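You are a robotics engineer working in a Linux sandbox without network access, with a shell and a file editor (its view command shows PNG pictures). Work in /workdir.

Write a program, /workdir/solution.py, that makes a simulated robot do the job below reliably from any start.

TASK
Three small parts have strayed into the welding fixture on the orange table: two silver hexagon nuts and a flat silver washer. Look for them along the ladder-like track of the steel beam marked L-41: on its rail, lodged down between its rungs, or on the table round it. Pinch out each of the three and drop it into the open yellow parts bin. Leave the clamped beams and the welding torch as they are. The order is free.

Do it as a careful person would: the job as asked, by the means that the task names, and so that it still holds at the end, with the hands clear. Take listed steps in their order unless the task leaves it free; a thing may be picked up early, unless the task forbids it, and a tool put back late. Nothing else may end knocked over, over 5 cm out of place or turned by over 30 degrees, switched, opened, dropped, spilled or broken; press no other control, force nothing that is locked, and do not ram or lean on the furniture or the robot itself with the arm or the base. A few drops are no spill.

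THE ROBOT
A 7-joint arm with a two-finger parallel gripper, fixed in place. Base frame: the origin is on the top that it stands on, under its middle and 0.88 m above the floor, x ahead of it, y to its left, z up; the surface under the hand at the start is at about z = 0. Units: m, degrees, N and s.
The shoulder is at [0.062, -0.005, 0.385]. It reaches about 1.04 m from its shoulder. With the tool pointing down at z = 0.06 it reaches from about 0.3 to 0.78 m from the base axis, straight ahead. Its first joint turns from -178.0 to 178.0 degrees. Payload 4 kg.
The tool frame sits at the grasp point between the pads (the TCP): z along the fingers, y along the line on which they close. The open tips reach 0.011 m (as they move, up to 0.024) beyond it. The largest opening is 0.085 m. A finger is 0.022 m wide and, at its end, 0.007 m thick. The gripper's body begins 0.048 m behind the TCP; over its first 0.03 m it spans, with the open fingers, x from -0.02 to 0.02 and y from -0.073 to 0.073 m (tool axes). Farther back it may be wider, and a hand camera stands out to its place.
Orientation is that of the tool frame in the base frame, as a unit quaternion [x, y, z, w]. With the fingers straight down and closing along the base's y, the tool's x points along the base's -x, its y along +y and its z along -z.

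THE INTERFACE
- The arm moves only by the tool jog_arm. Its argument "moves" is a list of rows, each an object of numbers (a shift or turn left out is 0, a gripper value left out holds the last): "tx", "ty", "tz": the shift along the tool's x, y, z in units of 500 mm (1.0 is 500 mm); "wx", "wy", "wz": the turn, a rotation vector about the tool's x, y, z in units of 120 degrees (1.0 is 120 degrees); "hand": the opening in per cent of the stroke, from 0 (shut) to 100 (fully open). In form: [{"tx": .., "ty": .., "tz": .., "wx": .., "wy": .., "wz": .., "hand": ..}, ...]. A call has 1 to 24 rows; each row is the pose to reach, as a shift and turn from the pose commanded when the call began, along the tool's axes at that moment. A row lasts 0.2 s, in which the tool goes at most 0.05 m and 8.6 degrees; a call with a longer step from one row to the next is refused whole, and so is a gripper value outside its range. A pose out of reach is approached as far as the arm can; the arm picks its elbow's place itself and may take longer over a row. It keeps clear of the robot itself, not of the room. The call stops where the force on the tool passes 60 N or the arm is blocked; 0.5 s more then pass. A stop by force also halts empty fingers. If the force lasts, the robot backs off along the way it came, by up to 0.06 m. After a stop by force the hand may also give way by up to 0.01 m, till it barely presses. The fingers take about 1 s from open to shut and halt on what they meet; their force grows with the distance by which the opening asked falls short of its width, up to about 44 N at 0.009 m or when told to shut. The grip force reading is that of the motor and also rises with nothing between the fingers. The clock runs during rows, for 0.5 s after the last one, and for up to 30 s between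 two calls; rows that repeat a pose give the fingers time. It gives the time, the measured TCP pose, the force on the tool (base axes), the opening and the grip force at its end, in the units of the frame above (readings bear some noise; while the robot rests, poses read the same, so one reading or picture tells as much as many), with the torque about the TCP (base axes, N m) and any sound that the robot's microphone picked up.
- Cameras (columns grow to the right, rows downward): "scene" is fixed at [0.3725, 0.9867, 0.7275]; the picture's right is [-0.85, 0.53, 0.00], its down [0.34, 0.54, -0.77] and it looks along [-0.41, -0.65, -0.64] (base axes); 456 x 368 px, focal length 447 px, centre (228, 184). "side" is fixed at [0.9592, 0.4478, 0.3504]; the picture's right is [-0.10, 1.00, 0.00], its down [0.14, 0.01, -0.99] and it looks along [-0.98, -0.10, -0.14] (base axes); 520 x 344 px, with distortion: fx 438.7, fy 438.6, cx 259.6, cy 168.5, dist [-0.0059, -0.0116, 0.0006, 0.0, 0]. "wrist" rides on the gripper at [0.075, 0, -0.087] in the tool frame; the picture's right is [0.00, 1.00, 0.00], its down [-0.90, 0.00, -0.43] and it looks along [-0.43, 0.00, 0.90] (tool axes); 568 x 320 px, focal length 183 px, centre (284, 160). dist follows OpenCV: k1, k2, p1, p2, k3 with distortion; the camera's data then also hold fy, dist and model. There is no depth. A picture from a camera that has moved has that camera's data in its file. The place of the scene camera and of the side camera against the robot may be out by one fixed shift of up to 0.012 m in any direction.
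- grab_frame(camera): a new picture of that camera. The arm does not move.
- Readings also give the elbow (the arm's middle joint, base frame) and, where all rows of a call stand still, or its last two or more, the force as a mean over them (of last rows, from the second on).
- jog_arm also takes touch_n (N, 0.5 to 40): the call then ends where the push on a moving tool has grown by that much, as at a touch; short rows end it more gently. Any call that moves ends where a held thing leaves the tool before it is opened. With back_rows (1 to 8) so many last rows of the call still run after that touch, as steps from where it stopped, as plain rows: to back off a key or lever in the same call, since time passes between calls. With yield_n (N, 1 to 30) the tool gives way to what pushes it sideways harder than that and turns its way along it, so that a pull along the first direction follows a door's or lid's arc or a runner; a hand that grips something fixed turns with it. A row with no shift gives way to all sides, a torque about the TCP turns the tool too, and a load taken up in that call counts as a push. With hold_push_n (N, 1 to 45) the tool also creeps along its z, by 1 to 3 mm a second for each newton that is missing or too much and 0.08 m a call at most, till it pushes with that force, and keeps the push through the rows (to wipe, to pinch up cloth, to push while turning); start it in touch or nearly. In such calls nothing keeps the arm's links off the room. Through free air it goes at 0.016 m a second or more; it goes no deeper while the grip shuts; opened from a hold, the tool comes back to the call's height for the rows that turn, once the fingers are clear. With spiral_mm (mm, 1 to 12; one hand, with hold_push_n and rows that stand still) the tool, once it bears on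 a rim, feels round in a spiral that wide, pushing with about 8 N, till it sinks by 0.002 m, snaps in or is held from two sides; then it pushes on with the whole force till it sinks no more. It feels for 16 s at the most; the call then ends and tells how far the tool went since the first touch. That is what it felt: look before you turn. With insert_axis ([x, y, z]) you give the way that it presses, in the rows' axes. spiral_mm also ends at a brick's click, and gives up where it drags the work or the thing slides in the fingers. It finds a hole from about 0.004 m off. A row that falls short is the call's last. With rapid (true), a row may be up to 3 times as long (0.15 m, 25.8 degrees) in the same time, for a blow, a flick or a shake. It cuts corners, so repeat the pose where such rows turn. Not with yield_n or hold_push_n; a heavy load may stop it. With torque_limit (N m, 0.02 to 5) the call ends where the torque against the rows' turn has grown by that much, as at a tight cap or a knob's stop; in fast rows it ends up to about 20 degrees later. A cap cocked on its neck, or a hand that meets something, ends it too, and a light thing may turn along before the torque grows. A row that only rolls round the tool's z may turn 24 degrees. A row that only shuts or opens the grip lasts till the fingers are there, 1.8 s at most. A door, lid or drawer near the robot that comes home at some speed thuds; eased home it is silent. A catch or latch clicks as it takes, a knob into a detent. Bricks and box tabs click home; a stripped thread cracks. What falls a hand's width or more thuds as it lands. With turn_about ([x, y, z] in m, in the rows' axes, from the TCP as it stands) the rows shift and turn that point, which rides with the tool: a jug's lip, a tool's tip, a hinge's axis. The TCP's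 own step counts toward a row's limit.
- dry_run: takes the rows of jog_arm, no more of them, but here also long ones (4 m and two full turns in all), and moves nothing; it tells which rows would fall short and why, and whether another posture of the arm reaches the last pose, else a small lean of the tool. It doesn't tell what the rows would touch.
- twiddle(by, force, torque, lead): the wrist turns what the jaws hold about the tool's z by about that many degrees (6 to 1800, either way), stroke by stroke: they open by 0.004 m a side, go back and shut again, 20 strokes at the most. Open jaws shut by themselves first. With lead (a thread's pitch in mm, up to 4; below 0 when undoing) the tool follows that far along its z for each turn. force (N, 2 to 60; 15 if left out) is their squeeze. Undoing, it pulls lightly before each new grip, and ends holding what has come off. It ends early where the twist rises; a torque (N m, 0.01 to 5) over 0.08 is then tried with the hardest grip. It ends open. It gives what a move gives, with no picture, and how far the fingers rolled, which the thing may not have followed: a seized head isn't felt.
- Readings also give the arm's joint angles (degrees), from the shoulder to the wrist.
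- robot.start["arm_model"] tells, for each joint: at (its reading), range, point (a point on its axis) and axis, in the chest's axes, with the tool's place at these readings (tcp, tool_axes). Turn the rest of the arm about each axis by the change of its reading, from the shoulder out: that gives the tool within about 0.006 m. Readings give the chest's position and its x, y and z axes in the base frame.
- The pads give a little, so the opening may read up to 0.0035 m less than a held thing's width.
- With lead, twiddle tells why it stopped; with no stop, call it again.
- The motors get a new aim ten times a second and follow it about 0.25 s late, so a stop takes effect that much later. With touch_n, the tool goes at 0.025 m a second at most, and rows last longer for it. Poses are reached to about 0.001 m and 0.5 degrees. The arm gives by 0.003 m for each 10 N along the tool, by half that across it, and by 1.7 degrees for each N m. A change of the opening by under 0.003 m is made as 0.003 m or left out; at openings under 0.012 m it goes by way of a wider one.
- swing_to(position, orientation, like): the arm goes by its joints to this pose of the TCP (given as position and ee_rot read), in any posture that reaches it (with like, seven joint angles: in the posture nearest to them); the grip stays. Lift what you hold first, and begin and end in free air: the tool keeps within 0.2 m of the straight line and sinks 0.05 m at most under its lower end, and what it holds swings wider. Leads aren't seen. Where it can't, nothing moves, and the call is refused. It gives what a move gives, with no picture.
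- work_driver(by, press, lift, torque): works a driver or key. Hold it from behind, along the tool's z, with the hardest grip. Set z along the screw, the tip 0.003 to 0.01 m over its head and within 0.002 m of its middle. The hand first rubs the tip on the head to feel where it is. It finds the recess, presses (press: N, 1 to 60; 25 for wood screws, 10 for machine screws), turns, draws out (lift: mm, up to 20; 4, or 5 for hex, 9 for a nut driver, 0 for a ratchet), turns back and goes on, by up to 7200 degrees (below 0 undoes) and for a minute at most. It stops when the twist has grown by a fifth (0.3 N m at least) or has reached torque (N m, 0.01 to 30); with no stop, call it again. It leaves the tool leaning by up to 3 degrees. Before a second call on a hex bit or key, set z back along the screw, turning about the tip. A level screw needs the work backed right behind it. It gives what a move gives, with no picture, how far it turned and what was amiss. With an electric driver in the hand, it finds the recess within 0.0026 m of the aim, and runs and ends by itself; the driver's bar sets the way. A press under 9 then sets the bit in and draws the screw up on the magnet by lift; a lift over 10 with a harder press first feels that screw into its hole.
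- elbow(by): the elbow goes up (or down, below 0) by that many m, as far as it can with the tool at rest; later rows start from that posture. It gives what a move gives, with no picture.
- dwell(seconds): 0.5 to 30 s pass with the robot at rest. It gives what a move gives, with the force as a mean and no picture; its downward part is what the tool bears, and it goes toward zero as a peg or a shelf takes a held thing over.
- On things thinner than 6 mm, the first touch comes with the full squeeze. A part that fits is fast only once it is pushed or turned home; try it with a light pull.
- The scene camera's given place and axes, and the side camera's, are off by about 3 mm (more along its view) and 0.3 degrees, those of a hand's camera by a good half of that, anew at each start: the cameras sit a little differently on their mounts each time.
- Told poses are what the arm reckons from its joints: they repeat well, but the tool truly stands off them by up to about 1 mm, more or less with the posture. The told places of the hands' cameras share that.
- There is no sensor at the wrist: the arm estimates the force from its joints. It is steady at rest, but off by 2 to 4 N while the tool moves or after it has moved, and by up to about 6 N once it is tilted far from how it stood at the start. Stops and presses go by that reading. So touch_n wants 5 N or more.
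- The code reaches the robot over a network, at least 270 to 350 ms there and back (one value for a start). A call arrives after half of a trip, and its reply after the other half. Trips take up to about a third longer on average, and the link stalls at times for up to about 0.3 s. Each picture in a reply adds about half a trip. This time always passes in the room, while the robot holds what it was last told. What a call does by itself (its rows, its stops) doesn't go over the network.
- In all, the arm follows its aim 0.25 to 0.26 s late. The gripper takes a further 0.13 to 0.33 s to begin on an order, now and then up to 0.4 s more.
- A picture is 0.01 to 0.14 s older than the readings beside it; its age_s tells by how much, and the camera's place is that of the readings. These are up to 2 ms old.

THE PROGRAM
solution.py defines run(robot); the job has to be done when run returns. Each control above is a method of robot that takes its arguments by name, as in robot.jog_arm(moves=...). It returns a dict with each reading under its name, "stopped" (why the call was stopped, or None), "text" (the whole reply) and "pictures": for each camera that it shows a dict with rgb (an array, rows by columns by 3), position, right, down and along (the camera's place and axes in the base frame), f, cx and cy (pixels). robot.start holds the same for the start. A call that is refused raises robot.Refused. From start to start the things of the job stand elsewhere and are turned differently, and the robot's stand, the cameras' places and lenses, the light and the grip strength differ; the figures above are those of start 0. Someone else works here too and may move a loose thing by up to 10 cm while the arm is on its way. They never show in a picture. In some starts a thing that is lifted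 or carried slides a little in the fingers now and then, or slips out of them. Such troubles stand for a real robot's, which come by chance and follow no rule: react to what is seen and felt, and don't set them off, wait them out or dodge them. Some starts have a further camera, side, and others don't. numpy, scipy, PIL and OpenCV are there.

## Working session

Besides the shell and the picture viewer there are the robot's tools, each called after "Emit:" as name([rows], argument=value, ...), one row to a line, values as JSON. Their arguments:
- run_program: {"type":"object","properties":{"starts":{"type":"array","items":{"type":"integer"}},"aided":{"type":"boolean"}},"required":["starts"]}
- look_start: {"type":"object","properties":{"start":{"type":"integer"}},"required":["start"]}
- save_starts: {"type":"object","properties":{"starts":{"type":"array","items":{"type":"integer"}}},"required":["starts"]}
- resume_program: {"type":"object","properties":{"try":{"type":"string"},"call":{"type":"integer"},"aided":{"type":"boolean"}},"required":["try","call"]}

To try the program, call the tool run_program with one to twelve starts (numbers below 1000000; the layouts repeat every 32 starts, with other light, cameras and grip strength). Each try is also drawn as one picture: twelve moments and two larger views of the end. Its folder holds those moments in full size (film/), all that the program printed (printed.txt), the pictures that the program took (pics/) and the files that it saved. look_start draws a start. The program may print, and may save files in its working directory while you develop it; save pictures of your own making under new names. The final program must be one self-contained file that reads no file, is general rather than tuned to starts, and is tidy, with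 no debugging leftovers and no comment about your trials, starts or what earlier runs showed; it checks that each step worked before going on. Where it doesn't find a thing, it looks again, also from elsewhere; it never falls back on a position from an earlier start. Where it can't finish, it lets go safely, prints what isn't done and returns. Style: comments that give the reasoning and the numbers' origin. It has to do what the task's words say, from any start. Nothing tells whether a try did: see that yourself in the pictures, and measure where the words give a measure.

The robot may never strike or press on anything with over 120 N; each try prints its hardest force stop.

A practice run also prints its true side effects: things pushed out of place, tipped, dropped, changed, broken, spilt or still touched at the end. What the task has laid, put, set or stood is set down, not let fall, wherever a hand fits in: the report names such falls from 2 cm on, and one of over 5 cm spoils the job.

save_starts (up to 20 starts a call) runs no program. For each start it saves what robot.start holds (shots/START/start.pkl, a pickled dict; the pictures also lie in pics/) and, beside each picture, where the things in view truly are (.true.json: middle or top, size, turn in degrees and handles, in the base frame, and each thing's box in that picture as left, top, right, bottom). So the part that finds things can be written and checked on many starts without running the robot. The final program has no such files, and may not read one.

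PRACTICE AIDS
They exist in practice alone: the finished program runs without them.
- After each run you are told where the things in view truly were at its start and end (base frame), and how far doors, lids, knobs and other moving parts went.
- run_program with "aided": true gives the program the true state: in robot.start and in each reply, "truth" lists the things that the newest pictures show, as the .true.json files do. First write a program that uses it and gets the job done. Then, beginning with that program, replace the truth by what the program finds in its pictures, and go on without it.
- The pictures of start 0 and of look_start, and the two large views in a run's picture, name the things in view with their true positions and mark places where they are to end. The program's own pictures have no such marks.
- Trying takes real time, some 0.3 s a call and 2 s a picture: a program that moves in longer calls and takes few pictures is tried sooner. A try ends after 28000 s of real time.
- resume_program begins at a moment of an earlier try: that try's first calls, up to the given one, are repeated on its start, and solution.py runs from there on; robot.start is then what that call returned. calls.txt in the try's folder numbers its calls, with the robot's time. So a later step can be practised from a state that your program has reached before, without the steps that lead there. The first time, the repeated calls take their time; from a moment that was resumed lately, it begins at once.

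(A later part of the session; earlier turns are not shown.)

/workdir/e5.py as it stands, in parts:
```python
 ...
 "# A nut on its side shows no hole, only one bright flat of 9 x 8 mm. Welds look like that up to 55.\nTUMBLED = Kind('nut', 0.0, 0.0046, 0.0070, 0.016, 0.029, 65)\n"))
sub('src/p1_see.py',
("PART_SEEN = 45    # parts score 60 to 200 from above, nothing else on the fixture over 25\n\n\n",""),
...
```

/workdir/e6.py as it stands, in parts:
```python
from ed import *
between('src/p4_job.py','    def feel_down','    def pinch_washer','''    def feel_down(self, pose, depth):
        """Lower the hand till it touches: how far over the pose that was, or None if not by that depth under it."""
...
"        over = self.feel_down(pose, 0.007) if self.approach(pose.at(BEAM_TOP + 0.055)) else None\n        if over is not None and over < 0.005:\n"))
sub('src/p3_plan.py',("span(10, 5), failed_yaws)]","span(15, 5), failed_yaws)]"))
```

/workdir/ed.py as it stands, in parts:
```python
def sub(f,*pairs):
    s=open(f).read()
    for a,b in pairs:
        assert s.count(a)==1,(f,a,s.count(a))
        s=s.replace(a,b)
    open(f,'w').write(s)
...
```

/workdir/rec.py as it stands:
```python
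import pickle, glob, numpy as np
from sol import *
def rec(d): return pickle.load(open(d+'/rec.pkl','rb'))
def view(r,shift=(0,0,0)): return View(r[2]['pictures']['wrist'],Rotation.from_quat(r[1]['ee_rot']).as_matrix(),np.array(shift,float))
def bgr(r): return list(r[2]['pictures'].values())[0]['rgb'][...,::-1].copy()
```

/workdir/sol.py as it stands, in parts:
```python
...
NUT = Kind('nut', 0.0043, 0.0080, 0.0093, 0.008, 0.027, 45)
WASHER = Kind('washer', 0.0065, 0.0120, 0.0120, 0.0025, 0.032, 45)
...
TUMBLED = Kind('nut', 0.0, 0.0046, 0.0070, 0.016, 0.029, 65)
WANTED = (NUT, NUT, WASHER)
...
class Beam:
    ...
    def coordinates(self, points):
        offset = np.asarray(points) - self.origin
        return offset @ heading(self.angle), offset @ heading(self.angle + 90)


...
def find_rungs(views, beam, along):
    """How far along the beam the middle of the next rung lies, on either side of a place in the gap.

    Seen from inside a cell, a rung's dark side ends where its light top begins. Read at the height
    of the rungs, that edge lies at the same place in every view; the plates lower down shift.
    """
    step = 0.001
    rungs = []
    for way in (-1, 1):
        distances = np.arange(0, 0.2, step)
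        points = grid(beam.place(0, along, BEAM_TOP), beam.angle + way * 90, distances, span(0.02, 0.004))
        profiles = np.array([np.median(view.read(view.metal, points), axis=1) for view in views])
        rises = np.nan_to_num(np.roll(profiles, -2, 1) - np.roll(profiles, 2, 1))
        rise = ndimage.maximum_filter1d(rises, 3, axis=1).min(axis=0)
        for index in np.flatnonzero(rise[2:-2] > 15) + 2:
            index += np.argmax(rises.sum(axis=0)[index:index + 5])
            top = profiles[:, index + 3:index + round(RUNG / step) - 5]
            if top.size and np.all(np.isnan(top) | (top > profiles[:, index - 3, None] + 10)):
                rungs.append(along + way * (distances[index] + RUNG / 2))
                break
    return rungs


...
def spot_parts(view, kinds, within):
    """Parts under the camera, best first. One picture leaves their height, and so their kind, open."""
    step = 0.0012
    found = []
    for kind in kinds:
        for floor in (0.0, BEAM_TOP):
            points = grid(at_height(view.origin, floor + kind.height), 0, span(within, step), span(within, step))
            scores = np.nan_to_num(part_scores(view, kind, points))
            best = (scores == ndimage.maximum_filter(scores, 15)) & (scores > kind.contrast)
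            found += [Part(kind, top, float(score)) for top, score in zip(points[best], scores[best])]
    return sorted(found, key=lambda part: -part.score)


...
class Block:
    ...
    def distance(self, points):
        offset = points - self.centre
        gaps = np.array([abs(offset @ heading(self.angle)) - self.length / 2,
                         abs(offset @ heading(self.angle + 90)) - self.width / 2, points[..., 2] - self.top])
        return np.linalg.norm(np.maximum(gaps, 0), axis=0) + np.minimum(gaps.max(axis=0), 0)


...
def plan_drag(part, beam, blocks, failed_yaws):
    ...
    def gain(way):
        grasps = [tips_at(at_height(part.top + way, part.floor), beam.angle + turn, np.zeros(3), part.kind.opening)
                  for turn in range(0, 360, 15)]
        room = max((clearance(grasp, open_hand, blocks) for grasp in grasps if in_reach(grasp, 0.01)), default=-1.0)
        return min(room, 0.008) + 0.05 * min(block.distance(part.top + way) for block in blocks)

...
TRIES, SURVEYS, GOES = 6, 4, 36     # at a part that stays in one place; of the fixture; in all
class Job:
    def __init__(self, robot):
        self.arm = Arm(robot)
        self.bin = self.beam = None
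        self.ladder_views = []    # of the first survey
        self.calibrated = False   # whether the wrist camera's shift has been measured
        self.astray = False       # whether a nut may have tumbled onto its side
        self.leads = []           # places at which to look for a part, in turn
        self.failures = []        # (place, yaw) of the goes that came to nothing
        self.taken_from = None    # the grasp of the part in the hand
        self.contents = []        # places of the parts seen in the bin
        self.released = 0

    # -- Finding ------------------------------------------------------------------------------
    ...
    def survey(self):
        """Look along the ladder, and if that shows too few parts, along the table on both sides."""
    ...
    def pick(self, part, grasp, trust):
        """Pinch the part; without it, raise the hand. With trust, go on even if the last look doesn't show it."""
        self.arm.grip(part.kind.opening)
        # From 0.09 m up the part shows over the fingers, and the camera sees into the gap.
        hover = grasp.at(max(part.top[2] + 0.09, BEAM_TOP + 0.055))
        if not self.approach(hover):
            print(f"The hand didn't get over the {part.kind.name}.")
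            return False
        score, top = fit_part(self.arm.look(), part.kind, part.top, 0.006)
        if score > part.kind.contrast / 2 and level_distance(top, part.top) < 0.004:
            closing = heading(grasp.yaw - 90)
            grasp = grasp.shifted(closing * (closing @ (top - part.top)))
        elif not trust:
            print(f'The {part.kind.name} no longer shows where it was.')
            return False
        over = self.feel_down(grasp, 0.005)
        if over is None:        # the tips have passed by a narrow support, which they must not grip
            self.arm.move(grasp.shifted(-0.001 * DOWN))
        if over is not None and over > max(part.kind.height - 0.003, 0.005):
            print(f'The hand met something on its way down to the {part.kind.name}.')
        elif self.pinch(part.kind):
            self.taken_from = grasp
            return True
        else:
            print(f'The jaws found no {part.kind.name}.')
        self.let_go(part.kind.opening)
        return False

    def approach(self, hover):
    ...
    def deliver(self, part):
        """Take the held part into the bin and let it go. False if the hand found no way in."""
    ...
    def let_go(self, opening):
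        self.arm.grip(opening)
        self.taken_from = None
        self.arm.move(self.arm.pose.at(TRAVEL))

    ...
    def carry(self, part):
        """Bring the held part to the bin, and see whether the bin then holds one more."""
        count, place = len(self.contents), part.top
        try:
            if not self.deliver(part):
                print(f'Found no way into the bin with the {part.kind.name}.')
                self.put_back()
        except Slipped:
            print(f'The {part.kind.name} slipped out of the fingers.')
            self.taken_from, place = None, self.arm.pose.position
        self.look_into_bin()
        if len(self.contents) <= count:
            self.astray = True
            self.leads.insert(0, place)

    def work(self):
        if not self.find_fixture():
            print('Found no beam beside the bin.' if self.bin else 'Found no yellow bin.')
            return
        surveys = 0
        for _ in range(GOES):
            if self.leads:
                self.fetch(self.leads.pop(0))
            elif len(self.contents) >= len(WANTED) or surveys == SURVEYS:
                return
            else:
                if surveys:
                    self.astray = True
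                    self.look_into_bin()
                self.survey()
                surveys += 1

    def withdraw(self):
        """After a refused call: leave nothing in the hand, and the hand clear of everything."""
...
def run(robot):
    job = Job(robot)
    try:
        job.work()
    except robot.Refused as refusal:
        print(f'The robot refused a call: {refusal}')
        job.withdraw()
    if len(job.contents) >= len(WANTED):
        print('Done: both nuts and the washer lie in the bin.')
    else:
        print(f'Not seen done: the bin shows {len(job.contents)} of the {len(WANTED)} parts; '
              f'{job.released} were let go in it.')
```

```bash
cd /workdir && grep -n "find_rungs\|^measure\|plan_grasp\|plan_drag\|pic" runs/017_start24/log.txt | tail -60 | cut -c1-220 | grep -B4 -A3 find_rungs | head -40
```

```text
114:   pic 74 #25 [('nut', [0.4, -0.235, 0.004], 0), ('par', [0.725, 0.035, 0.063], 0), ('nut', [0.681, 0.078, 0.008], 0), ('was', [0.726, 0.034, 0.005], 0)]
117:   pic 76 #26 [('nut', [0.4, -0.235, 0.004], 0), ('par', [0.725, 0.035, 0.063], 0), ('nut', [0.681, 0.078, 0.008], 0), ('was', [0.726, 0.034, 0.005], 0)]
119:   pic 78 #27 [('nut', [0.4, -0.235, 0.004], 0), ('par', [0.725, 0.035, 0.063], 0), ('nut', [0.681, 0.078, 0.008], 0), ('was', [0.726, 0.034, 0.005], 0)]
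120:measure [{'kind': 'nut', 'top': [0.3999, -0.2354, 0.0071], 'score': 191.656}, [0.0, 0.0], ['.', '.', '.']] 0.1s
122:find_rungs [-0.0998, 0.0712] 0.0s
123:plan_grasp {'position': [0.3978, -0.2354, 0.0256], 'yaw': 269.75, 'lean': [5.0, -0.0218, 0.0]} 0.2s
127:   pic 82 #28 [('nut', [0.4, -0.235, 0.004], 0), ('par', [0.725, 0.035, 0.063], 0), ('nut', [0.681, 0.078, 0.008], 0), ('was', [0.726, 0.034, 0.005], 0)]
132:pick True 15.0s
--
159:   pic 102 #36 [('nut', [0.561, -0.257, 0.024], 0), ('par', [0.725, 0.035, 0.063], 0), ('nut', [0.681, 0.078, 0.008], 0), ('was', [0.726, 0.034, 0.005], 0)]
162:   pic 104 #37 [('nut', [0.561, -0.257, 0.024], 0), ('par', [0.725, 0.035, 0.063], 0), ('nut', [0.681, 0.078, 0.008], 0), ('was', [0.726, 0.034, 0.005], 0)]
164:   pic 106 #38 [('nut', [0.561, -0.257, 0.024], 0), ('par', [0.725, 0.035, 0.063], 0), ('nut', [0.681, 0.078, 0.008], 0), ('was', [0.726, 0.034, 0.005], 0)]
165:measure [{'kind': 'nut', 'top': [0.5614, -0.2572, 0.0251], 'score': 185.0947}, [-0.0001, -0.0001], ['.', '.', '.']] 0.2s
167:find_rungs [-0.0134, 0.1126] 0.0s
168:plan_grasp None 7.9s
169:plan_drag None 12.2s
171:   pic 108 #39 [('nut', [0.561, -0.257, 0.024], 0), ('par', [0.725, 0.035, 0.063], 0), ('nut', [0.681, 0.078, 0.008], 0), ('was', [0.726, 0.034, 0.005], 0)]
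--
187:   pic 118 #44 [('nut', [0.561, -0.257, 0.024], 0), ('par', [0.725, 0.035, 0.063], 0), ('nut', [0.681, 0.078, 0.008], 0), ('was', [0.726, 0.034, 0.005], 0)]
190:   pic 120 #45 [('nut', [0.561, -0.257, 0.024], 0), ('par', [0.725, 0.035, 0.063], 0), ('nut', [0.681, 0.078, 0.008], 0), ('was', [0.726, 0.034, 0.005], 0)]
192:   pic 122 #46 [('nut', [0.561, -0.257, 0.024], 0), ('par', [0.725, 0.035, 0.063], 0), ('nut', [0.681, 0.078, 0.008], 0), ('was', [0.726, 0.034, 0.005], 0)]
193:measure [{'kind': 'nut', 'top': [0.5614, -0.2572, 0.0237], 'score': 187.9339}, [0.0001, 0.0001], ['.', '.', '.']] 0.2s
195:find_rungs [-0.0135, 0.1125] 0.0s
196:plan_grasp None 11.8s
197:plan_drag None 20.3s
199:   pic 124 #47 [('nut', [0.561, -0.257, 0.024], 0), ('par', [0.725, 0.035, 0.063], 0), ('nut', [0.681, 0.078, 0.008], 0), ('was', [0.726, 0.034, 0.005], 0)]
--
215:   pic 134 #52 [('nut', [0.561, -0.257, 0.024], 0), ('par', [0.725, 0.035, 0.063], 0), ('nut', [0.681, 0.078, 0.008], 0), ('was', [0.726, 0.034, 0.005], 0)]
218:   pic 136 #53 [('nut', [0.561, -0.257, 0.024], 0), ('par', [0.725, 0.035, 0.063], 0), ('nut', [0.681, 0.078, 0.008], 0), ('was', [0.726, 0.034, 0.005], 0)]
220:   pic 138 #54 [('nut', [0.561, -0.257, 0.024], 0), ('par', [0.725, 0.035, 0.063], 0), ('nut', [0.681, 0.078, 0.008], 0), ('was', [0.726, 0.034, 0.005], 0)]
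221:measure [{'kind': 'nut', 'top': [0.5613, -0.2572, 0.0239], 'score': 193.1771}, [0.0, 0.0], ['.', '.', '.']] 0.1s
223:find_rungs [-0.014, 0.112] 0.0s
224:plan_grasp None 6.7s
225:plan_drag None 17.9s
```

```bash
cd /workdir && python3 - <<'E'
from rec import *
R=rec('runs/017_start24')
ims=[cv2.resize(bgr(R[i])[20:200,164:404],None,fx=2.2,fy=2.2,interpolation=cv2.INTER_CUBIC) for i in (36,37,38)]
cv2.imwrite('my/rung24.png',np.hstack(ims))
E
grep -n "fit_beam" runs/017_start24/log.txt | tail -2
```

```text
194:fit_beam {'origin': [0.558, -0.2413, 0.0], 'angle': 269.5, 'score': 0.8125} 0.1s
222:fit_beam {'origin': [0.5584, -0.2413, 0.0], 'angle': 269.75, 'score': 0.8509} 0.0s
```

View /workdir/my/rung24.png

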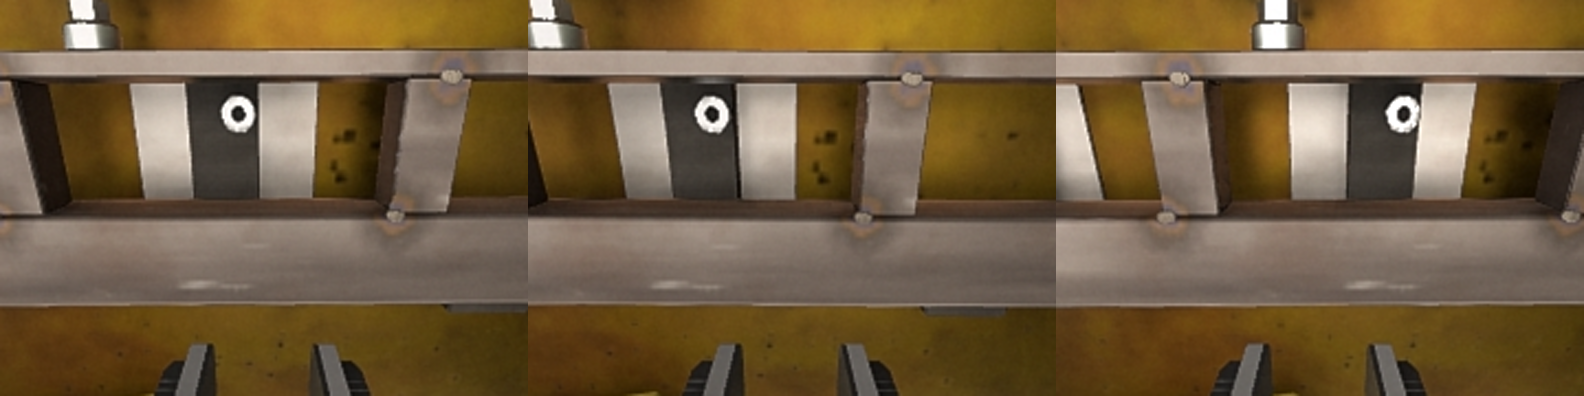

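```bash
cd /workdir && cat ed.py && python3 - <<'E'
from ed import *
sub('src/p1_see.py', "        for index in np.flatnonzero(rise[2:-2] > 15) + 2:\n",
 "        for index in np.flatnonzero(rise[5:-5] > 15) + 5:       # the profiles' ends wrap round\n")
sub('src/p3_plan.py', "0.05 * min(block.distance(part.top + way) for block in blocks)",
 "0.05 * min((block.distance(part.top + way) for block in blocks), default=0.0)")
sub('src/p4_job.py', "        self.released = 0\n", "        self.delivered = 0        # parts let go in the bin, or seen to have fallen into it\n")
sub('src/p4_job.py', "                self.let_go(part.kind.opening)\n                self.released += 1\n", "                self.let_go(part.kind.opening)\n")
sub('src/p4_job.py', """        count, place = len(self.contents), part.top
        try:
            if not self.deliver(part):
""", """        count, place, released = len(self.contents), part.top, False
        try:
            released = self.deliver(part)
            if not released:
""")
sub('src/p4_job.py', """        if len(self.contents) <= count:
            self.astray = True
""", """        arrived = len(self.contents) > count
        if released or arrived:
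            self.delivered += 1
        if not arrived:
            self.astray = True
""")
sub('src/p4_job.py', """                self.survey()
                surveys += 1
""", """                self.survey()
                # Parts that touch in the bin show as one. If all were let go there, this survey is the last.
                surveys = SURVEYS if self.delivered >= len(WANTED) else surveys + 1
""")
sub('src/p4_job.py', """    else:
        print(f'Not seen done: the bin shows {len(job.contents)} of the {len(WANTED)} parts; '
              f'{job.released} were let go in it.')
""", """    elif job.delivered >= len(WANTED):
        print(f'All three parts were put into the bin, where only {len(job.contents)} can be told apart.')
    else:
        print(f"Not done: only {max(job.delivered, len(job.contents))} of the three parts are seen to be in the bin.")
""")
sub('src/p4_job.py', """        found = []
        for part in spot_parts(view, (NUT, WASHER), within) + spot_parts(view, (TUMBLED,) * self.astray, within):
""", """        candidates = spot_parts(view, (NUT, WASHER), within)
        if self.astray:
            candidates += spot_parts(view, (TUMBLED,), within)
        found = []
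        for part in candidates:
""")
E
./build.sh dev; awk 'length>120' sol.py; python3 - <<'E'
from rec import *
R=rec('/workdir/runs/017_start24')
b=Beam(np.array([0.5584,-0.2413,0]),269.75,1)
print(find_rungs([view(R[i]) for i in (52,53,54)],b,b.coordinates(np.array([0.5613,-0.2572,0.024]))[1]))
E
```

```text
def sub(f,*pairs):
    s=open(f).read()
    for a,b in pairs:
        assert s.count(a)==1,(f,a,s.count(a))
        s=s.replace(a,b)
    open(f,'w').write(s)
def between(f,a,b,new):
    s=open(f).read(); i=s.index(a); j=s.index(b,i) if b else len(s)
    open(f,'w').write(s[:i]+new+s[j:])
[np.float64(-0.014030650988282389), np.float64(0.11296934901171761)]Traceback (most recent call last):
  File "<stdin>", line 2, in <module>
  File "/workdir/ed.py", line 3, in sub
    for a,b in pairs:
        ^^^
ValueError: too many values to unpack (expected 2)
```

```bash
cd /workdir && python3 - <<'E'
from ed import sub as S
def sub(f,a,b): S(f,(a,b))
sub('src/p1_see.py', "        for index in np.flatnonzero(rise[2:-2] > 15) + 2:\n",
 "        for index in np.flatnonzero(rise[5:-5] > 15) + 5:       # the profiles' ends wrap round\n")
sub('src/p3_plan.py', "0.05 * min(block.distance(part.top + way) for block in blocks)",
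 "0.05 * min((block.distance(part.top + way) for block in blocks), default=0.0)")
sub('src/p4_job.py', "        self.released = 0\n", "        self.delivered = 0        # parts let go in the bin, or seen to have fallen into it\n")
sub('src/p4_job.py', "                self.let_go(part.kind.opening)\n                self.released += 1\n", "                self.let_go(part.kind.opening)\n")
sub('src/p4_job.py', """        count, place = len(self.contents), part.top
        try:
            if not self.deliver(part):
""", """        count, place, released = len(self.contents), part.top, False
        try:
            released = self.deliver(part)
            if not released:
""")
sub('src/p4_job.py', """        if len(self.contents) <= count:
            self.astray = True
""", """        arrived = len(self.contents) > count
        if released or arrived:
            self.delivered += 1
        if not arrived:
            self.astray = True
""")
sub('src/p4_job.py', """                self.survey()
                surveys += 1
""", """                self.survey()
                # Parts that touch in the bin show as one. If all were let go there, this survey is the last.
                surveys = SURVEYS if self.delivered >= len(WANTED) else surveys + 1
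""")
sub('src/p4_job.py', """    else:
        print(f'Not seen done: the bin shows {len(job.contents)} of the {len(WANTED)} parts; '
              f'{job.released} were let go in it.')
""", """    elif job.delivered >= len(WANTED):
        print(f'All three parts were put into the bin, where only {len(job.contents)} can be told apart.')
    else:
        print(f'Not done: only {max(job.delivered, len(job.contents))} of the three parts are known to be in the bin.')
""")
sub('src/p4_job.py', """        found = []
        for part in spot_parts(view, (NUT, WASHER), within) + spot_parts(view, (TUMBLED,) * self.astray, within):
""", """        candidates = spot_parts(view, (NUT, WASHER), within)
        if self.astray:
            candidates += spot_parts(view, (TUMBLED,), within)
        found = []
        for part in candidates:
""")
E
./build.sh dev; awk 'length>120' sol.py; python3 - <<'E'
from rec import *
R=rec('/workdir/runs/017_start24')
b=Beam(np.array([0.5584,-0.2413,0]),269.75,1)
print(find_rungs([view(R[i]) for i in (52,53,54)],b,b.coordinates(np.array([0.5613,-0.2572,0.024]))[1]))
E
```

```text
[np.float64(-0.08803065098828239), np.float64(0.11296934901171761)]
```

Emit:
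run_program(starts=[40,41,42,43,44,45,46,47,48,49,50,51], aided=false)

```text
start 40: the program ran to its end; ended at 169 s after 85 calls; force stops 0; side effects: none; picture: runs/018_start40/film.png
truly, at the start (base frame, m): nut middle [0.235, 0.4, 0.004], turned -90.0 degrees; parts bin middle [0.013, 0.706, 0.063], turned -140.0 degrees; nut middle [0.202, 0.565, 0.074], turned -90.0 degrees; washer middle [0.192, 0.265, 0.071], turned -90.0 degrees; steel beam workpiece middle [0.222, 0.415, 0.045], turned -90.0 degrees
truly, at the end (base frame, m): nut middle [0.024, 0.745, 0.012], turned -143.0 degrees; parts bin middle [0.013, 0.706, 0.063], turned -140.0 degrees; nut middle [-0.011, 0.736, 0.008], turned -88.0 degrees; washer middle [0.013, 0.703, 0.005], turned -50.0 degrees; steel beam workpiece middle [0.222, 0.415, 0.045], turned -90.0 degrees; side pusher pad middle [0.307, 0.625, 0.05], slid to 0.001 (shut -0.022, open 0.003); side pusher pad middle [0.307, 0.165, 0.05], slid to 0.001 (shut -0.022, open 0.003); steel beam workpiece middle [0.572, 0.415, 0.045], turned -90.0 degrees
truly, parts that move: side pusher pad slides from -22 (shut) to 3 (open) mm: 1 at the start, 1 to 1 on the way, 1 at the end; clamp piston rod slides from -4 (shut) to 50 (open) mm: -0.1 at the start, -0.1 to -0.1 on the way, -0.1 at the end; toggle clamp arm turns from -3 (shut) to 78 (open) degrees: -0.1 at the start, -0.1 to -0.1 on the way, -0.1 at the end; welding torch trigger slides from 0 (shut) to 4 (open) mm: -0 at the start, -0 to -0 on the way, -0 at the end; side pusher valve lever turns from -50 (shut) to 50 (open) degrees: 50 at the start, 50 to 50 on the way, 50 at the end
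Done: both nuts and the washer lie in the bin.

start 41: the program ran to its end; ended at 245 s after 136 calls; force stops 0; side effects: none; picture: runs/018_start41/film.png
truly, at the start (base frame, m): nut middle [0.235, 0.4, 0.004], turned -90.0 degrees; parts bin middle [0.006, 0.544, 0.063], turned 72.0 degrees; nut middle [0.202, 0.565, 0.074], turned -90.0 degrees; washer middle [0.192, 0.265, 0.071], turned -90.0 degrees; steel beam workpiece middle [0.572, 0.415, 0.045], turned -90.0 degrees; side pusher pad middle [0.307, 0.165, 0.05], slid to 0.001 (shut -0.022, open 0.003); side pusher pad middle [0.657, 0.165, 0.05], slid to 0.001 (shut -0.022, open 0.003); steel beam workpiece middle [0.222, 0.415, 0.045], turned -90.0 degrees; welding torch trigger middle [0.38, 0.025, 0.017], slid to -0.0 (shut 0.0, open 0.004); welding torch middle [0.369, -0.013, 0.016], turned -50.0 degrees
truly, at the end (base frame, m): nut middle [0.042, 0.528, 0.008], turned -11.0 degrees; parts bin middle [0.006, 0.544, 0.063], turned 72.0 degrees; nut middle [0.013, 0.545, 0.011], turned -25.0 degrees; washer middle [0.007, 0.544, 0.005], turned -18.0 degrees; side pusher pad middle [0.307, 0.165, 0.05], slid to 0.001 (shut -0.022, open 0.003); steel beam workpiece middle [0.222, 0.415, 0.045], turned -90.0 degrees; welding torch trigger middle [0.38, 0.025, 0.017], slid to -0.0 (shut 0.0, open 0.004); welding torch middle [0.369, -0.013, 0.016], turned -50.0 degrees; steel beam workpiece middle [0.572, 0.415, 0.045], turned -90.0 degrees; welding torch nozzle middle [0.334, -0.153, 0.016], turned -50.0 degrees; side pusher pad middle [0.307, 0.625, 0.05], slid to 0.001 (shut -0.022, open 0.003)
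truly, parts that move: side pusher pad slides from -22 (shut) to 3 (open) mm: 1 at the start, 1 to 1 on the way, 1 at the end; welding torch trigger slides from 0 (shut) to 4 (open) mm: -0 at the start, -0 to -0 on the way, -0 at the end; toggle clamp arm turns from -3 (shut) to 78 (open) degrees: -0.1 at the start, -0.1 to -0.1 on the way, -0.1 at the end; clamp piston rod slides from -4 (shut) to 50 (open) mm: -0.1 at the start, -0.1 to -0.1 on the way, -0.1 at the end; side pusher valve lever turns from -50 (shut) to 50 (open) degrees: 50 at the start, 50 to 50 on the way, 50 at the end; toggle clamp arm turns from -3 (shut) to 78 (open) degrees: -0.1 at the start, -0.1 to -0.1 on the way, -0.1 at the end; toggle clamp arm turns from -3 (shut) to 78 (open) degrees: -0.1 at the start, -0.1 to -0.1 on the way, -0.1 at the end
The jaws found no nut.
All three parts were put into the bin, where only 2 can be told apart.

start 42: the program ran to its end; ended at 149 s after 82 calls; force stops 0; side effects: none; picture: runs/018_start42/film.png
truly, at the start (base frame, m): nut middle [0.35, -0.235, 0.004], turned 180.0 degrees; parts bin middle [0.609, 0.037, 0.063], turned -84.0 degrees; nut middle [0.515, -0.202, 0.074], turned 180.0 degrees; washer middle [0.215, -0.192, 0.071], turned 180.0 degrees; side pusher pad middle [0.575, -0.307, 0.05], slid to 0.001 (shut -0.022, open 0.003); steel beam workpiece middle [0.365, -0.222, 0.045], turned 180.0 degrees
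truly, at the end (base frame, m): nut middle [0.586, 0.036, 0.008], turned -170.0 degrees; parts bin middle [0.609, 0.037, 0.063], turned -84.0 degrees; nut middle [0.634, 0.062, 0.008], turned -163.0 degrees; washer middle [0.612, 0.034, 0.005], turned -174.0 degrees; clamp piston rod middle [0.945, -0.04, 0.088], slid to -0.0001 (shut -0.004, open 0.05); toggle clamp arm middle [0.945, -0.131, 0.133], turned to -0.1 degrees (shut -3.0, open 78.0); steel beam workpiece middle [0.365, -0.222, 0.045], turned 180.0 degrees
truly, parts that move: side pusher pad slides from -22 (shut) to 3 (open) mm: 1 at the start, 1 to 1 on the way, 1 at the end; clamp piston rod slides from -4 (shut) to 50 (open) mm: -0.1 at the start, -0.1 to -0.1 on the way, -0.1 at the end; toggle clamp arm turns from -3 (shut) to 78 (open) degrees: -0.1 at the start, -0.1 to -0.1 on the way, -0.1 at the end; welding torch trigger slides from 0 (shut) to 4 (open) mm: -0 at the start, -0 to -0 on the way, -0 at the end
Done: both nuts and the washer lie in the bin.

start 43: the program ran to its end; ended at 171 s after 90 calls; force stops 0; side effects: none; picture: runs/018_start43/film.png
truly, at the start (base frame, m): nut middle [0.235, 0.4, 0.004], turned -90.0 degrees; parts bin middle [0.022, 0.607, 0.063], turned 13.0 degrees; nut middle [0.202, 0.565, 0.074], turned -90.0 degrees; washer middle [0.192, 0.265, 0.071], turned -90.0 degrees; steel beam workpiece middle [0.572, 0.415, 0.045], turned -90.0 degrees; side pusher pad middle [0.307, 0.165, 0.05], slid to 0.001 (shut -0.022, open 0.003); steel beam workpiece middle [0.222, 0.415, 0.045], turned -90.0 degrees; side pusher pad middle [0.657, 0.165, 0.05], slid to 0.001 (shut -0.022, open 0.003)
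truly, at the end (base frame, m): nut middle [0.032, 0.663, 0.012], turned -24.0 degrees; parts bin middle [0.022, 0.607, 0.063], turned 13.0 degrees; nut middle [0.034, 0.568, 0.008], turned -76.0 degrees; washer middle [0.024, 0.607, 0.005], turned -76.0 degrees; steel beam workpiece middle [0.222, 0.415, 0.045], turned -90.0 degrees; side pusher pad middle [0.307, 0.625, 0.05], slid to 0.001 (shut -0.022, open 0.003); side pusher pad middle [0.307, 0.165, 0.05], slid to 0.001 (shut -0.022, open 0.003); steel beam workpiece middle [0.572, 0.415, 0.045], turned -90.0 degrees
truly, parts that move: side pusher pad slides from -22 (shut) to 3 (open) mm: 1 at the start, 1 to 1 on the way, 1 at the end; toggle clamp arm turns from -3 (shut) to 78 (open) degrees: -0.1 at the start, -0.1 to -0.1 on the way, -0.1 at the end; clamp piston rod slides from -4 (shut) to 50 (open) mm: -0.1 at the start, -0.1 to -0.1 on the way, -0.1 at the end; side pusher valve lever turns from -50 (shut) to 50 (open) degrees: 50 at the start, 50 to 50 on the way, 50 at the end
Done: both nuts and the washer lie in the bin.

start 44: the program ran to its end; ended at 188 s after 88 calls; force stops 0; side effects: none; picture: runs/018_start44/film.png
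truly, at the start (base frame, m): nut middle [0.235, 0.4, 0.004], turned -90.0 degrees; parts bin middle [0.001, 0.765, 0.063], turned 138.0 degrees; nut middle [0.202, 0.565, 0.074], turned -90.0 degrees; washer middle [0.192, 0.265, 0.071], turned -90.0 degrees; steel beam workpiece middle [0.222, 0.415, 0.045], turned -90.0 degrees
truly, at the end (base frame, m): nut middle [0.02, 0.808, 0.012], turned -173.0 degrees; parts bin middle [0.001, 0.765, 0.063], turned 138.0 degrees; nut middle [-0.013, 0.803, 0.012], turned 15.0 degrees; washer middle [0.016, 0.755, 0.005], turned 48.0 degrees; steel beam workpiece middle [0.222, 0.415, 0.045], turned -90.0 degrees; side pusher pad middle [0.307, 0.625, 0.05], slid to 0.001 (shut -0.022, open 0.003); side pusher pad middle [0.307, 0.165, 0.05], slid to 0.001 (shut -0.022, open 0.003)
truly, parts that move: side pusher pad slides from -22 (shut) to 3 (open) mm: 1 at the start, 1 to 1 on the way, 1 at the end; toggle clamp arm turns from -3 (shut) to 78 (open) degrees: -0.1 at the start, -0.1 to -0.1 on the way, -0.1 at the end; clamp piston rod slides from -4 (shut) to 50 (open) mm: -0.1 at the start, -0.1 to -0.1 on the way, -0.1 at the end; welding torch trigger slides from 0 (shut) to 4 (open) mm: -0 at the start, -0 to -0 on the way, -0 at the end; side pusher valve lever turns from -50 (shut) to 50 (open) degrees: 50 at the start, 50 to 50 on the way, 50 at the end
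Done: both nuts and the washer lie in the bin.

start 45: the program ran to its end; ended at 170 s after 93 calls; force stops 0; side effects: none; picture: runs/018_start45/film.png
truly, at the start (base frame, m): nut middle [0.235, 0.4, 0.004], turned -90.0 degrees; parts bin middle [0.006, 0.625, 0.063], turned 32.0 degrees; nut middle [0.202, 0.565, 0.074], turned -90.0 degrees; washer middle [0.192, 0.265, 0.071], turned -90.0 degrees; steel beam workpiece middle [0.221, 0.415, 0.045], turned -90.0 degrees; side pusher pad middle [0.307, 0.165, 0.05], slid to 0.001 (shut -0.022, open 0.003); steel beam workpiece middle [0.571, 0.415, 0.045], turned -90.0 degrees; side pusher pad middle [0.307, 0.625, 0.05], slid to 0.001 (shut -0.022, open 0.003)
truly, at the end (base frame, m): nut middle [0.018, 0.591, 0.012], turned -150.0 degrees; parts bin middle [0.01, 0.561, 0.063], turned 31.0 degrees; nut middle [0.03, 0.524, 0.008], turned -58.0 degrees; washer middle [0.009, 0.56, 0.005], turned -60.0 degrees; steel beam workpiece middle [0.221, 0.415, 0.045], turned -90.0 degrees; side pusher pad middle [0.307, 0.625, 0.05], slid to 0.001 (shut -0.022, open 0.003); side pusher pad middle [0.307, 0.165, 0.05], slid to 0.001 (shut -0.022, open 0.003); steel beam workpiece middle [0.571, 0.415, 0.045], turned -90.0 degrees
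truly, parts that move: side pusher pad slides from -22 (shut) to 3 (open) mm: 1 at the start, 1 to 1 on the way, 1 at the end; toggle clamp arm turns from -3 (shut) to 78 (open) degrees: -0.1 at the start, -0.1 to -0.1 on the way, -0.1 at the end; clamp piston rod slides from -4 (shut) to 50 (open) mm: -0.1 at the start, -0.1 to -0.1 on the way, -0.1 at the end; welding torch trigger slides from 0 (shut) to 4 (open) mm: -0 at the start, -0 to -0 on the way, -0 at the end; side pusher valve lever turns from -50 (shut) to 50 (open) degrees: 50 at the start, 50 to 50 on the way, 50 at the end
Done: both nuts and the washer lie in the bin.

start 46: the program ran to its end; ended at 232 s after 116 calls; force stops 0; side effects: none; picture: runs/018_start46/film.png
truly, at the start (base frame, m): nut middle [0.235, 0.4, 0.004], turned -90.0 degrees; parts bin middle [0.007, 0.54, 0.063], turned -176.0 degrees; nut middle [0.202, 0.565, 0.074], turned -90.0 degrees; washer middle [0.192, 0.265, 0.071], turned -90.0 degrees; steel beam workpiece middle [0.221, 0.415, 0.045], turned -90.0 degrees; side pusher pad middle [0.307, 0.165, 0.05], slid to 0.001 (shut -0.022, open 0.003); side pusher pad middle [0.307, 0.625, 0.05], slid to 0.001 (shut -0.022, open 0.003)
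truly, at the end (base frame, m): nut middle [0.021, 0.603, 0.008], turned -86.0 degrees; parts bin middle [0.007, 0.54, 0.063], turned -176.0 degrees; nut middle [0.004, 0.577, 0.008], turned -87.0 degrees; washer middle [0.009, 0.538, 0.005], turned -87.0 degrees; steel beam workpiece middle [0.221, 0.415, 0.045], turned -90.0 degrees; side pusher pad middle [0.307, 0.625, 0.05], slid to 0.001 (shut -0.022, open 0.003); side pusher pad middle [0.307, 0.165, 0.05], slid to 0.001 (shut -0.022, open 0.003)
truly, parts that move: side pusher pad slides from -22 (shut) to 3 (open) mm: 1 at the start, 1 to 1 on the way, 1 at the end; toggle clamp arm turns from -3 (shut) to 78 (open) degrees: -0.1 at the start, -0.1 to -0.1 on the way, -0.1 at the end; clamp piston rod slides from -4 (shut) to 50 (open) mm: -0.1 at the start, -0.1 to -0.1 on the way, -0.1 at the end; welding torch trigger slides from 0 (shut) to 4 (open) mm: -0 at the start, -0 to -0 on the way, -0 at the end; side pusher valve lever turns from -50 (shut) to 50 (open) degrees: 50 at the start, 50 to 50 on the way, 50 at the end
The jaws found no washer.
Done: both nuts and the washer lie in the bin.

start 47: the program ran to its end; ended at 188 s after 90 calls; force stops 0; side effects: none; picture: runs/018_start47/film.png
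truly, at the start (base frame, m): nut middle [0.235, 0.4, 0.004], turned -90.0 degrees; parts bin middle [0.031, 0.637, 0.063], turned 173.0 degrees; nut middle [0.202, 0.565, 0.074], turned -90.0 degrees; washer middle [0.192, 0.265, 0.071], turned -90.0 degrees; steel beam workpiece middle [0.221, 0.415, 0.045], turned -90.0 degrees; side pusher pad middle [0.307, 0.165, 0.05], slid to 0.001 (shut -0.022, open 0.003); steel beam workpiece middle [0.571, 0.415, 0.045], turned -90.0 degrees; side pusher pad middle [0.307, 0.625, 0.05], slid to 0.001 (shut -0.022, open 0.003)
truly, at the end (base frame, m): nut middle [0.052, 0.716, 0.008], turned -57.0 degrees; parts bin middle [0.031, 0.637, 0.063], turned 173.0 degrees; nut middle [0.037, 0.676, 0.008], turned -98.0 degrees; washer middle [0.032, 0.637, 0.005], turned -98.0 degrees; side pusher pad middle [0.307, 0.625, 0.05], slid to 0.001 (shut -0.022, open 0.003); steel beam workpiece middle [0.221, 0.415, 0.045], turned -90.0 degrees; toggle clamp arm middle [0.131, 0.995, 0.133], turned to -0.1 degrees (shut -3.0, open 78.0); clamp piston rod middle [0.04, 0.995, 0.088], slid to -0.0001 (shut -0.004, open 0.05)
truly, parts that move: side pusher pad slides from -22 (shut) to 3 (open) mm: 1 at the start, 1 to 1 on the way, 1 at the end; toggle clamp arm turns from -3 (shut) to 78 (open) degrees: -0.1 at the start, -0.1 to -0.1 on the way, -0.1 at the end; clamp piston rod slides from -4 (shut) to 50 (open) mm: -0.1 at the start, -0.1 to -0.1 on the way, -0.1 at the end; welding torch trigger slides from 0 (shut) to 4 (open) mm: -0 at the start, -0 to -0 on the way, -0 at the end; side pusher valve lever turns from -50 (shut) to 50 (open) degrees: 50 at the start, 50 to 50 on the way, 50 at the end
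Done: both nuts and the washer lie in the bin.

start 48: the program ran to its end; ended at 190 s after 108 calls; force stops 0; side effects: none; picture: runs/018_start48/film.png
truly, at the start (base frame, m): nut middle [0.235, 0.4, 0.004], turned -90.0 degrees; parts bin middle [0.006, 0.721, 0.063], turned -100.0 degrees; nut middle [0.202, 0.565, 0.074], turned -90.0 degrees; washer middle [0.192, 0.265, 0.071], turned -90.0 degrees; steel beam workpiece middle [0.221, 0.415, 0.045], turned -90.0 degrees; side pusher pad middle [0.307, 0.625, 0.05], slid to 0.001 (shut -0.022, open 0.003); side pusher pad middle [0.307, 0.165, 0.05], slid to 0.001 (shut -0.022, open 0.003)
truly, at the end (base frame, m): nut middle [-0.036, 0.71, 0.008], turned -41.0 degrees; parts bin middle [0.006, 0.721, 0.063], turned -100.0 degrees; nut middle [0.01, 0.738, 0.008], turned -48.0 degrees; washer middle [0.003, 0.703, 0.005], turned -10.0 degrees; steel beam workpiece middle [0.221, 0.415, 0.045], turned -90.0 degrees; side pusher pad middle [0.307, 0.625, 0.05], slid to 0.001 (shut -0.022, open 0.003); side pusher pad middle [0.307, 0.165, 0.05], slid to 0.001 (shut -0.022, open 0.003)
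truly, parts that move: side pusher pad slides from -22 (shut) to 3 (open) mm: 1 at the start, 1 to 1 on the way, 1 at the end; toggle clamp arm turns from -3 (shut) to 78 (open) degrees: -0.1 at the start, -0.1 to -0.1 on the way, -0.1 at the end; clamp piston rod slides from -4 (shut) to 50 (open) mm: -0.1 at the start, -0.1 to -0.1 on the way, -0.1 at the end; side pusher valve lever turns from -50 (shut) to 50 (open) degrees: 50 at the start, 50 to 50 on the way, 50 at the end
The jaws found no washer.
The nut slipped out of the fingers.
Done: both nuts and the washer lie in the bin.

start 49: the program ran to its end; ended at 211 s after 113 calls; force stops 0; side effects: none; picture: runs/018_start49/film.png
truly, at the start (base frame, m): nut middle [0.235, 0.45, 0.004], turned -90.0 degrees; parts bin middle [0.043, 0.687, 0.063], turned -164.0 degrees; nut middle [0.202, 0.615, 0.074], turned -90.0 degrees; washer middle [0.192, 0.315, 0.071], turned -90.0 degrees
truly, at the end (base frame, m): nut middle [0.034, 0.728, 0.008], turned -123.0 degrees; parts bin middle [0.043, 0.687, 0.063], turned -164.0 degrees; nut middle [0.016, 0.705, 0.008], turned -74.0 degrees; washer middle [0.045, 0.688, 0.005], turned -76.0 degrees; steel beam workpiece middle [0.222, 0.465, 0.045], turned -90.0 degrees; side pusher pad middle [0.307, 0.675, 0.05], slid to 0.001 (shut -0.022, open 0.003); clamp piston rod middle [0.04, 1.045, 0.088], slid to -0.0001 (shut -0.004, open 0.05); toggle clamp arm middle [0.131, 1.045, 0.133], turned to -0.1 degrees (shut -3.0, open 78.0)
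truly, parts that move: side pusher pad slides from -22 (shut) to 3 (open) mm: 1 at the start, 1 to 1 on the way, 1 at the end; clamp piston rod slides from -4 (shut) to 50 (open) mm: -0.1 at the start, -0.1 to -0.1 on the way, -0.1 at the end; toggle clamp arm turns from -3 (shut) to 78 (open) degrees: -0.1 at the start, -0.1 to -0.1 on the way, -0.1 at the end; side pusher valve lever turns from -50 (shut) to 50 (open) degrees: 50 at the start, 50 to 50 on the way, 50 at the end
Done: both nuts and the washer lie in the bin.

start 50: the program ran to its end; ended at 201 s after 104 calls; force stops 0; side effects: none; picture: runs/018_start50/film.png
truly, at the start (base frame, m): nut middle [0.235, 0.45, 0.004], turned -90.0 degrees; parts bin middle [0.02, 0.641, 0.063], turned -25.0 degrees; nut middle [0.202, 0.615, 0.074], turned -90.0 degrees; washer middle [0.192, 0.315, 0.071], turned -90.0 degrees; steel beam workpiece middle [0.222, 0.465, 0.045], turned -90.0 degrees; side pusher pad middle [0.307, 0.215, 0.05], slid to 0.001 (shut -0.022, open 0.003)
truly, at the end (base frame, m): nut middle [0.023, 0.606, 0.012], turned -33.0 degrees; parts bin middle [0.02, 0.641, 0.063], turned -25.0 degrees; nut middle [-0.02, 0.622, 0.008], turned -91.0 degrees; washer middle [0.022, 0.639, 0.005], turned -116.0 degrees; steel beam workpiece middle [0.222, 0.465, 0.045], turned -90.0 degrees; side pusher pad middle [0.307, 0.675, 0.05], slid to 0.001 (shut -0.022, open 0.003)
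truly, parts that move: side pusher pad slides from -22 (shut) to 3 (open) mm: 1 at the start, 1 to 1 on the way, 1 at the end; toggle clamp arm turns from -3 (shut) to 78 (open) degrees: -0.1 at the start, -0.1 to -0.1 on the way, -0.1 at the end; clamp piston rod slides from -4 (shut) to 50 (open) mm: -0.1 at the start, -0.1 to -0.1 on the way, -0.1 at the end; side pusher valve lever turns from -50 (shut) to 50 (open) degrees: 50 at the start, 50 to 50 on the way, 50 at the end
The jaws found no nut.
Done: both nuts and the washer lie in the bin.

start 51: the program ran to its end; ended at 167 s after 85 calls; force stops 0; side effects: none; picture: runs/018_start51/film.png
truly, at the start (base frame, m): nut middle [0.235, 0.4, 0.004], turned -90.0 degrees; parts bin middle [0.004, 0.55, 0.063], turned -66.0 degrees; nut middle [0.202, 0.565, 0.074], turned -90.0 degrees; washer middle [0.192, 0.265, 0.071], turned -90.0 degrees; steel beam workpiece middle [0.572, 0.415, 0.045], turned -90.0 degrees; side pusher pad middle [0.307, 0.165, 0.05], slid to 0.001 (shut -0.022, open 0.003); side pusher pad middle [0.657, 0.165, 0.05], slid to 0.001 (shut -0.022, open 0.003); steel beam workpiece middle [0.222, 0.415, 0.045], turned -90.0 degrees
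truly, at the end (base frame, m): nut middle [-0.012, 0.592, 0.008], turned -5.0 degrees; parts bin middle [0.004, 0.55, 0.063], turned -66.0 degrees; nut middle [-0.039, 0.533, 0.008], turned 24.0 degrees; washer middle [0.006, 0.547, 0.005], turned 24.0 degrees; steel beam workpiece middle [0.222, 0.415, 0.045], turned -90.0 degrees; side pusher pad middle [0.307, 0.625, 0.05], slid to 0.001 (shut -0.022, open 0.003); side pusher pad middle [0.307, 0.165, 0.05], slid to 0.001 (shut -0.022, open 0.003)
truly, parts that move: side pusher pad slides from -22 (shut) to 3 (open) mm: 1 at the start, 1 to 1 on the way, 1 at the end; toggle clamp arm turns from -3 (shut) to 78 (open) degrees: -0.1 at the start, -0.1 to -0.1 on the way, -0.1 at the end; clamp piston rod slides from -4 (shut) to 50 (open) mm: -0.1 at the start, -0.1 to -0.1 on the way, -0.1 at the end; welding torch trigger slides from 0 (shut) to 4 (open) mm: -0 at the start, -0 to -0 on the way, -0 at the end; side pusher valve lever turns from -50 (shut) to 50 (open) degrees: 50 at the start, 50 to 50 on the way, 50 at the end
Done: both nuts and the washer lie in the bin.
```

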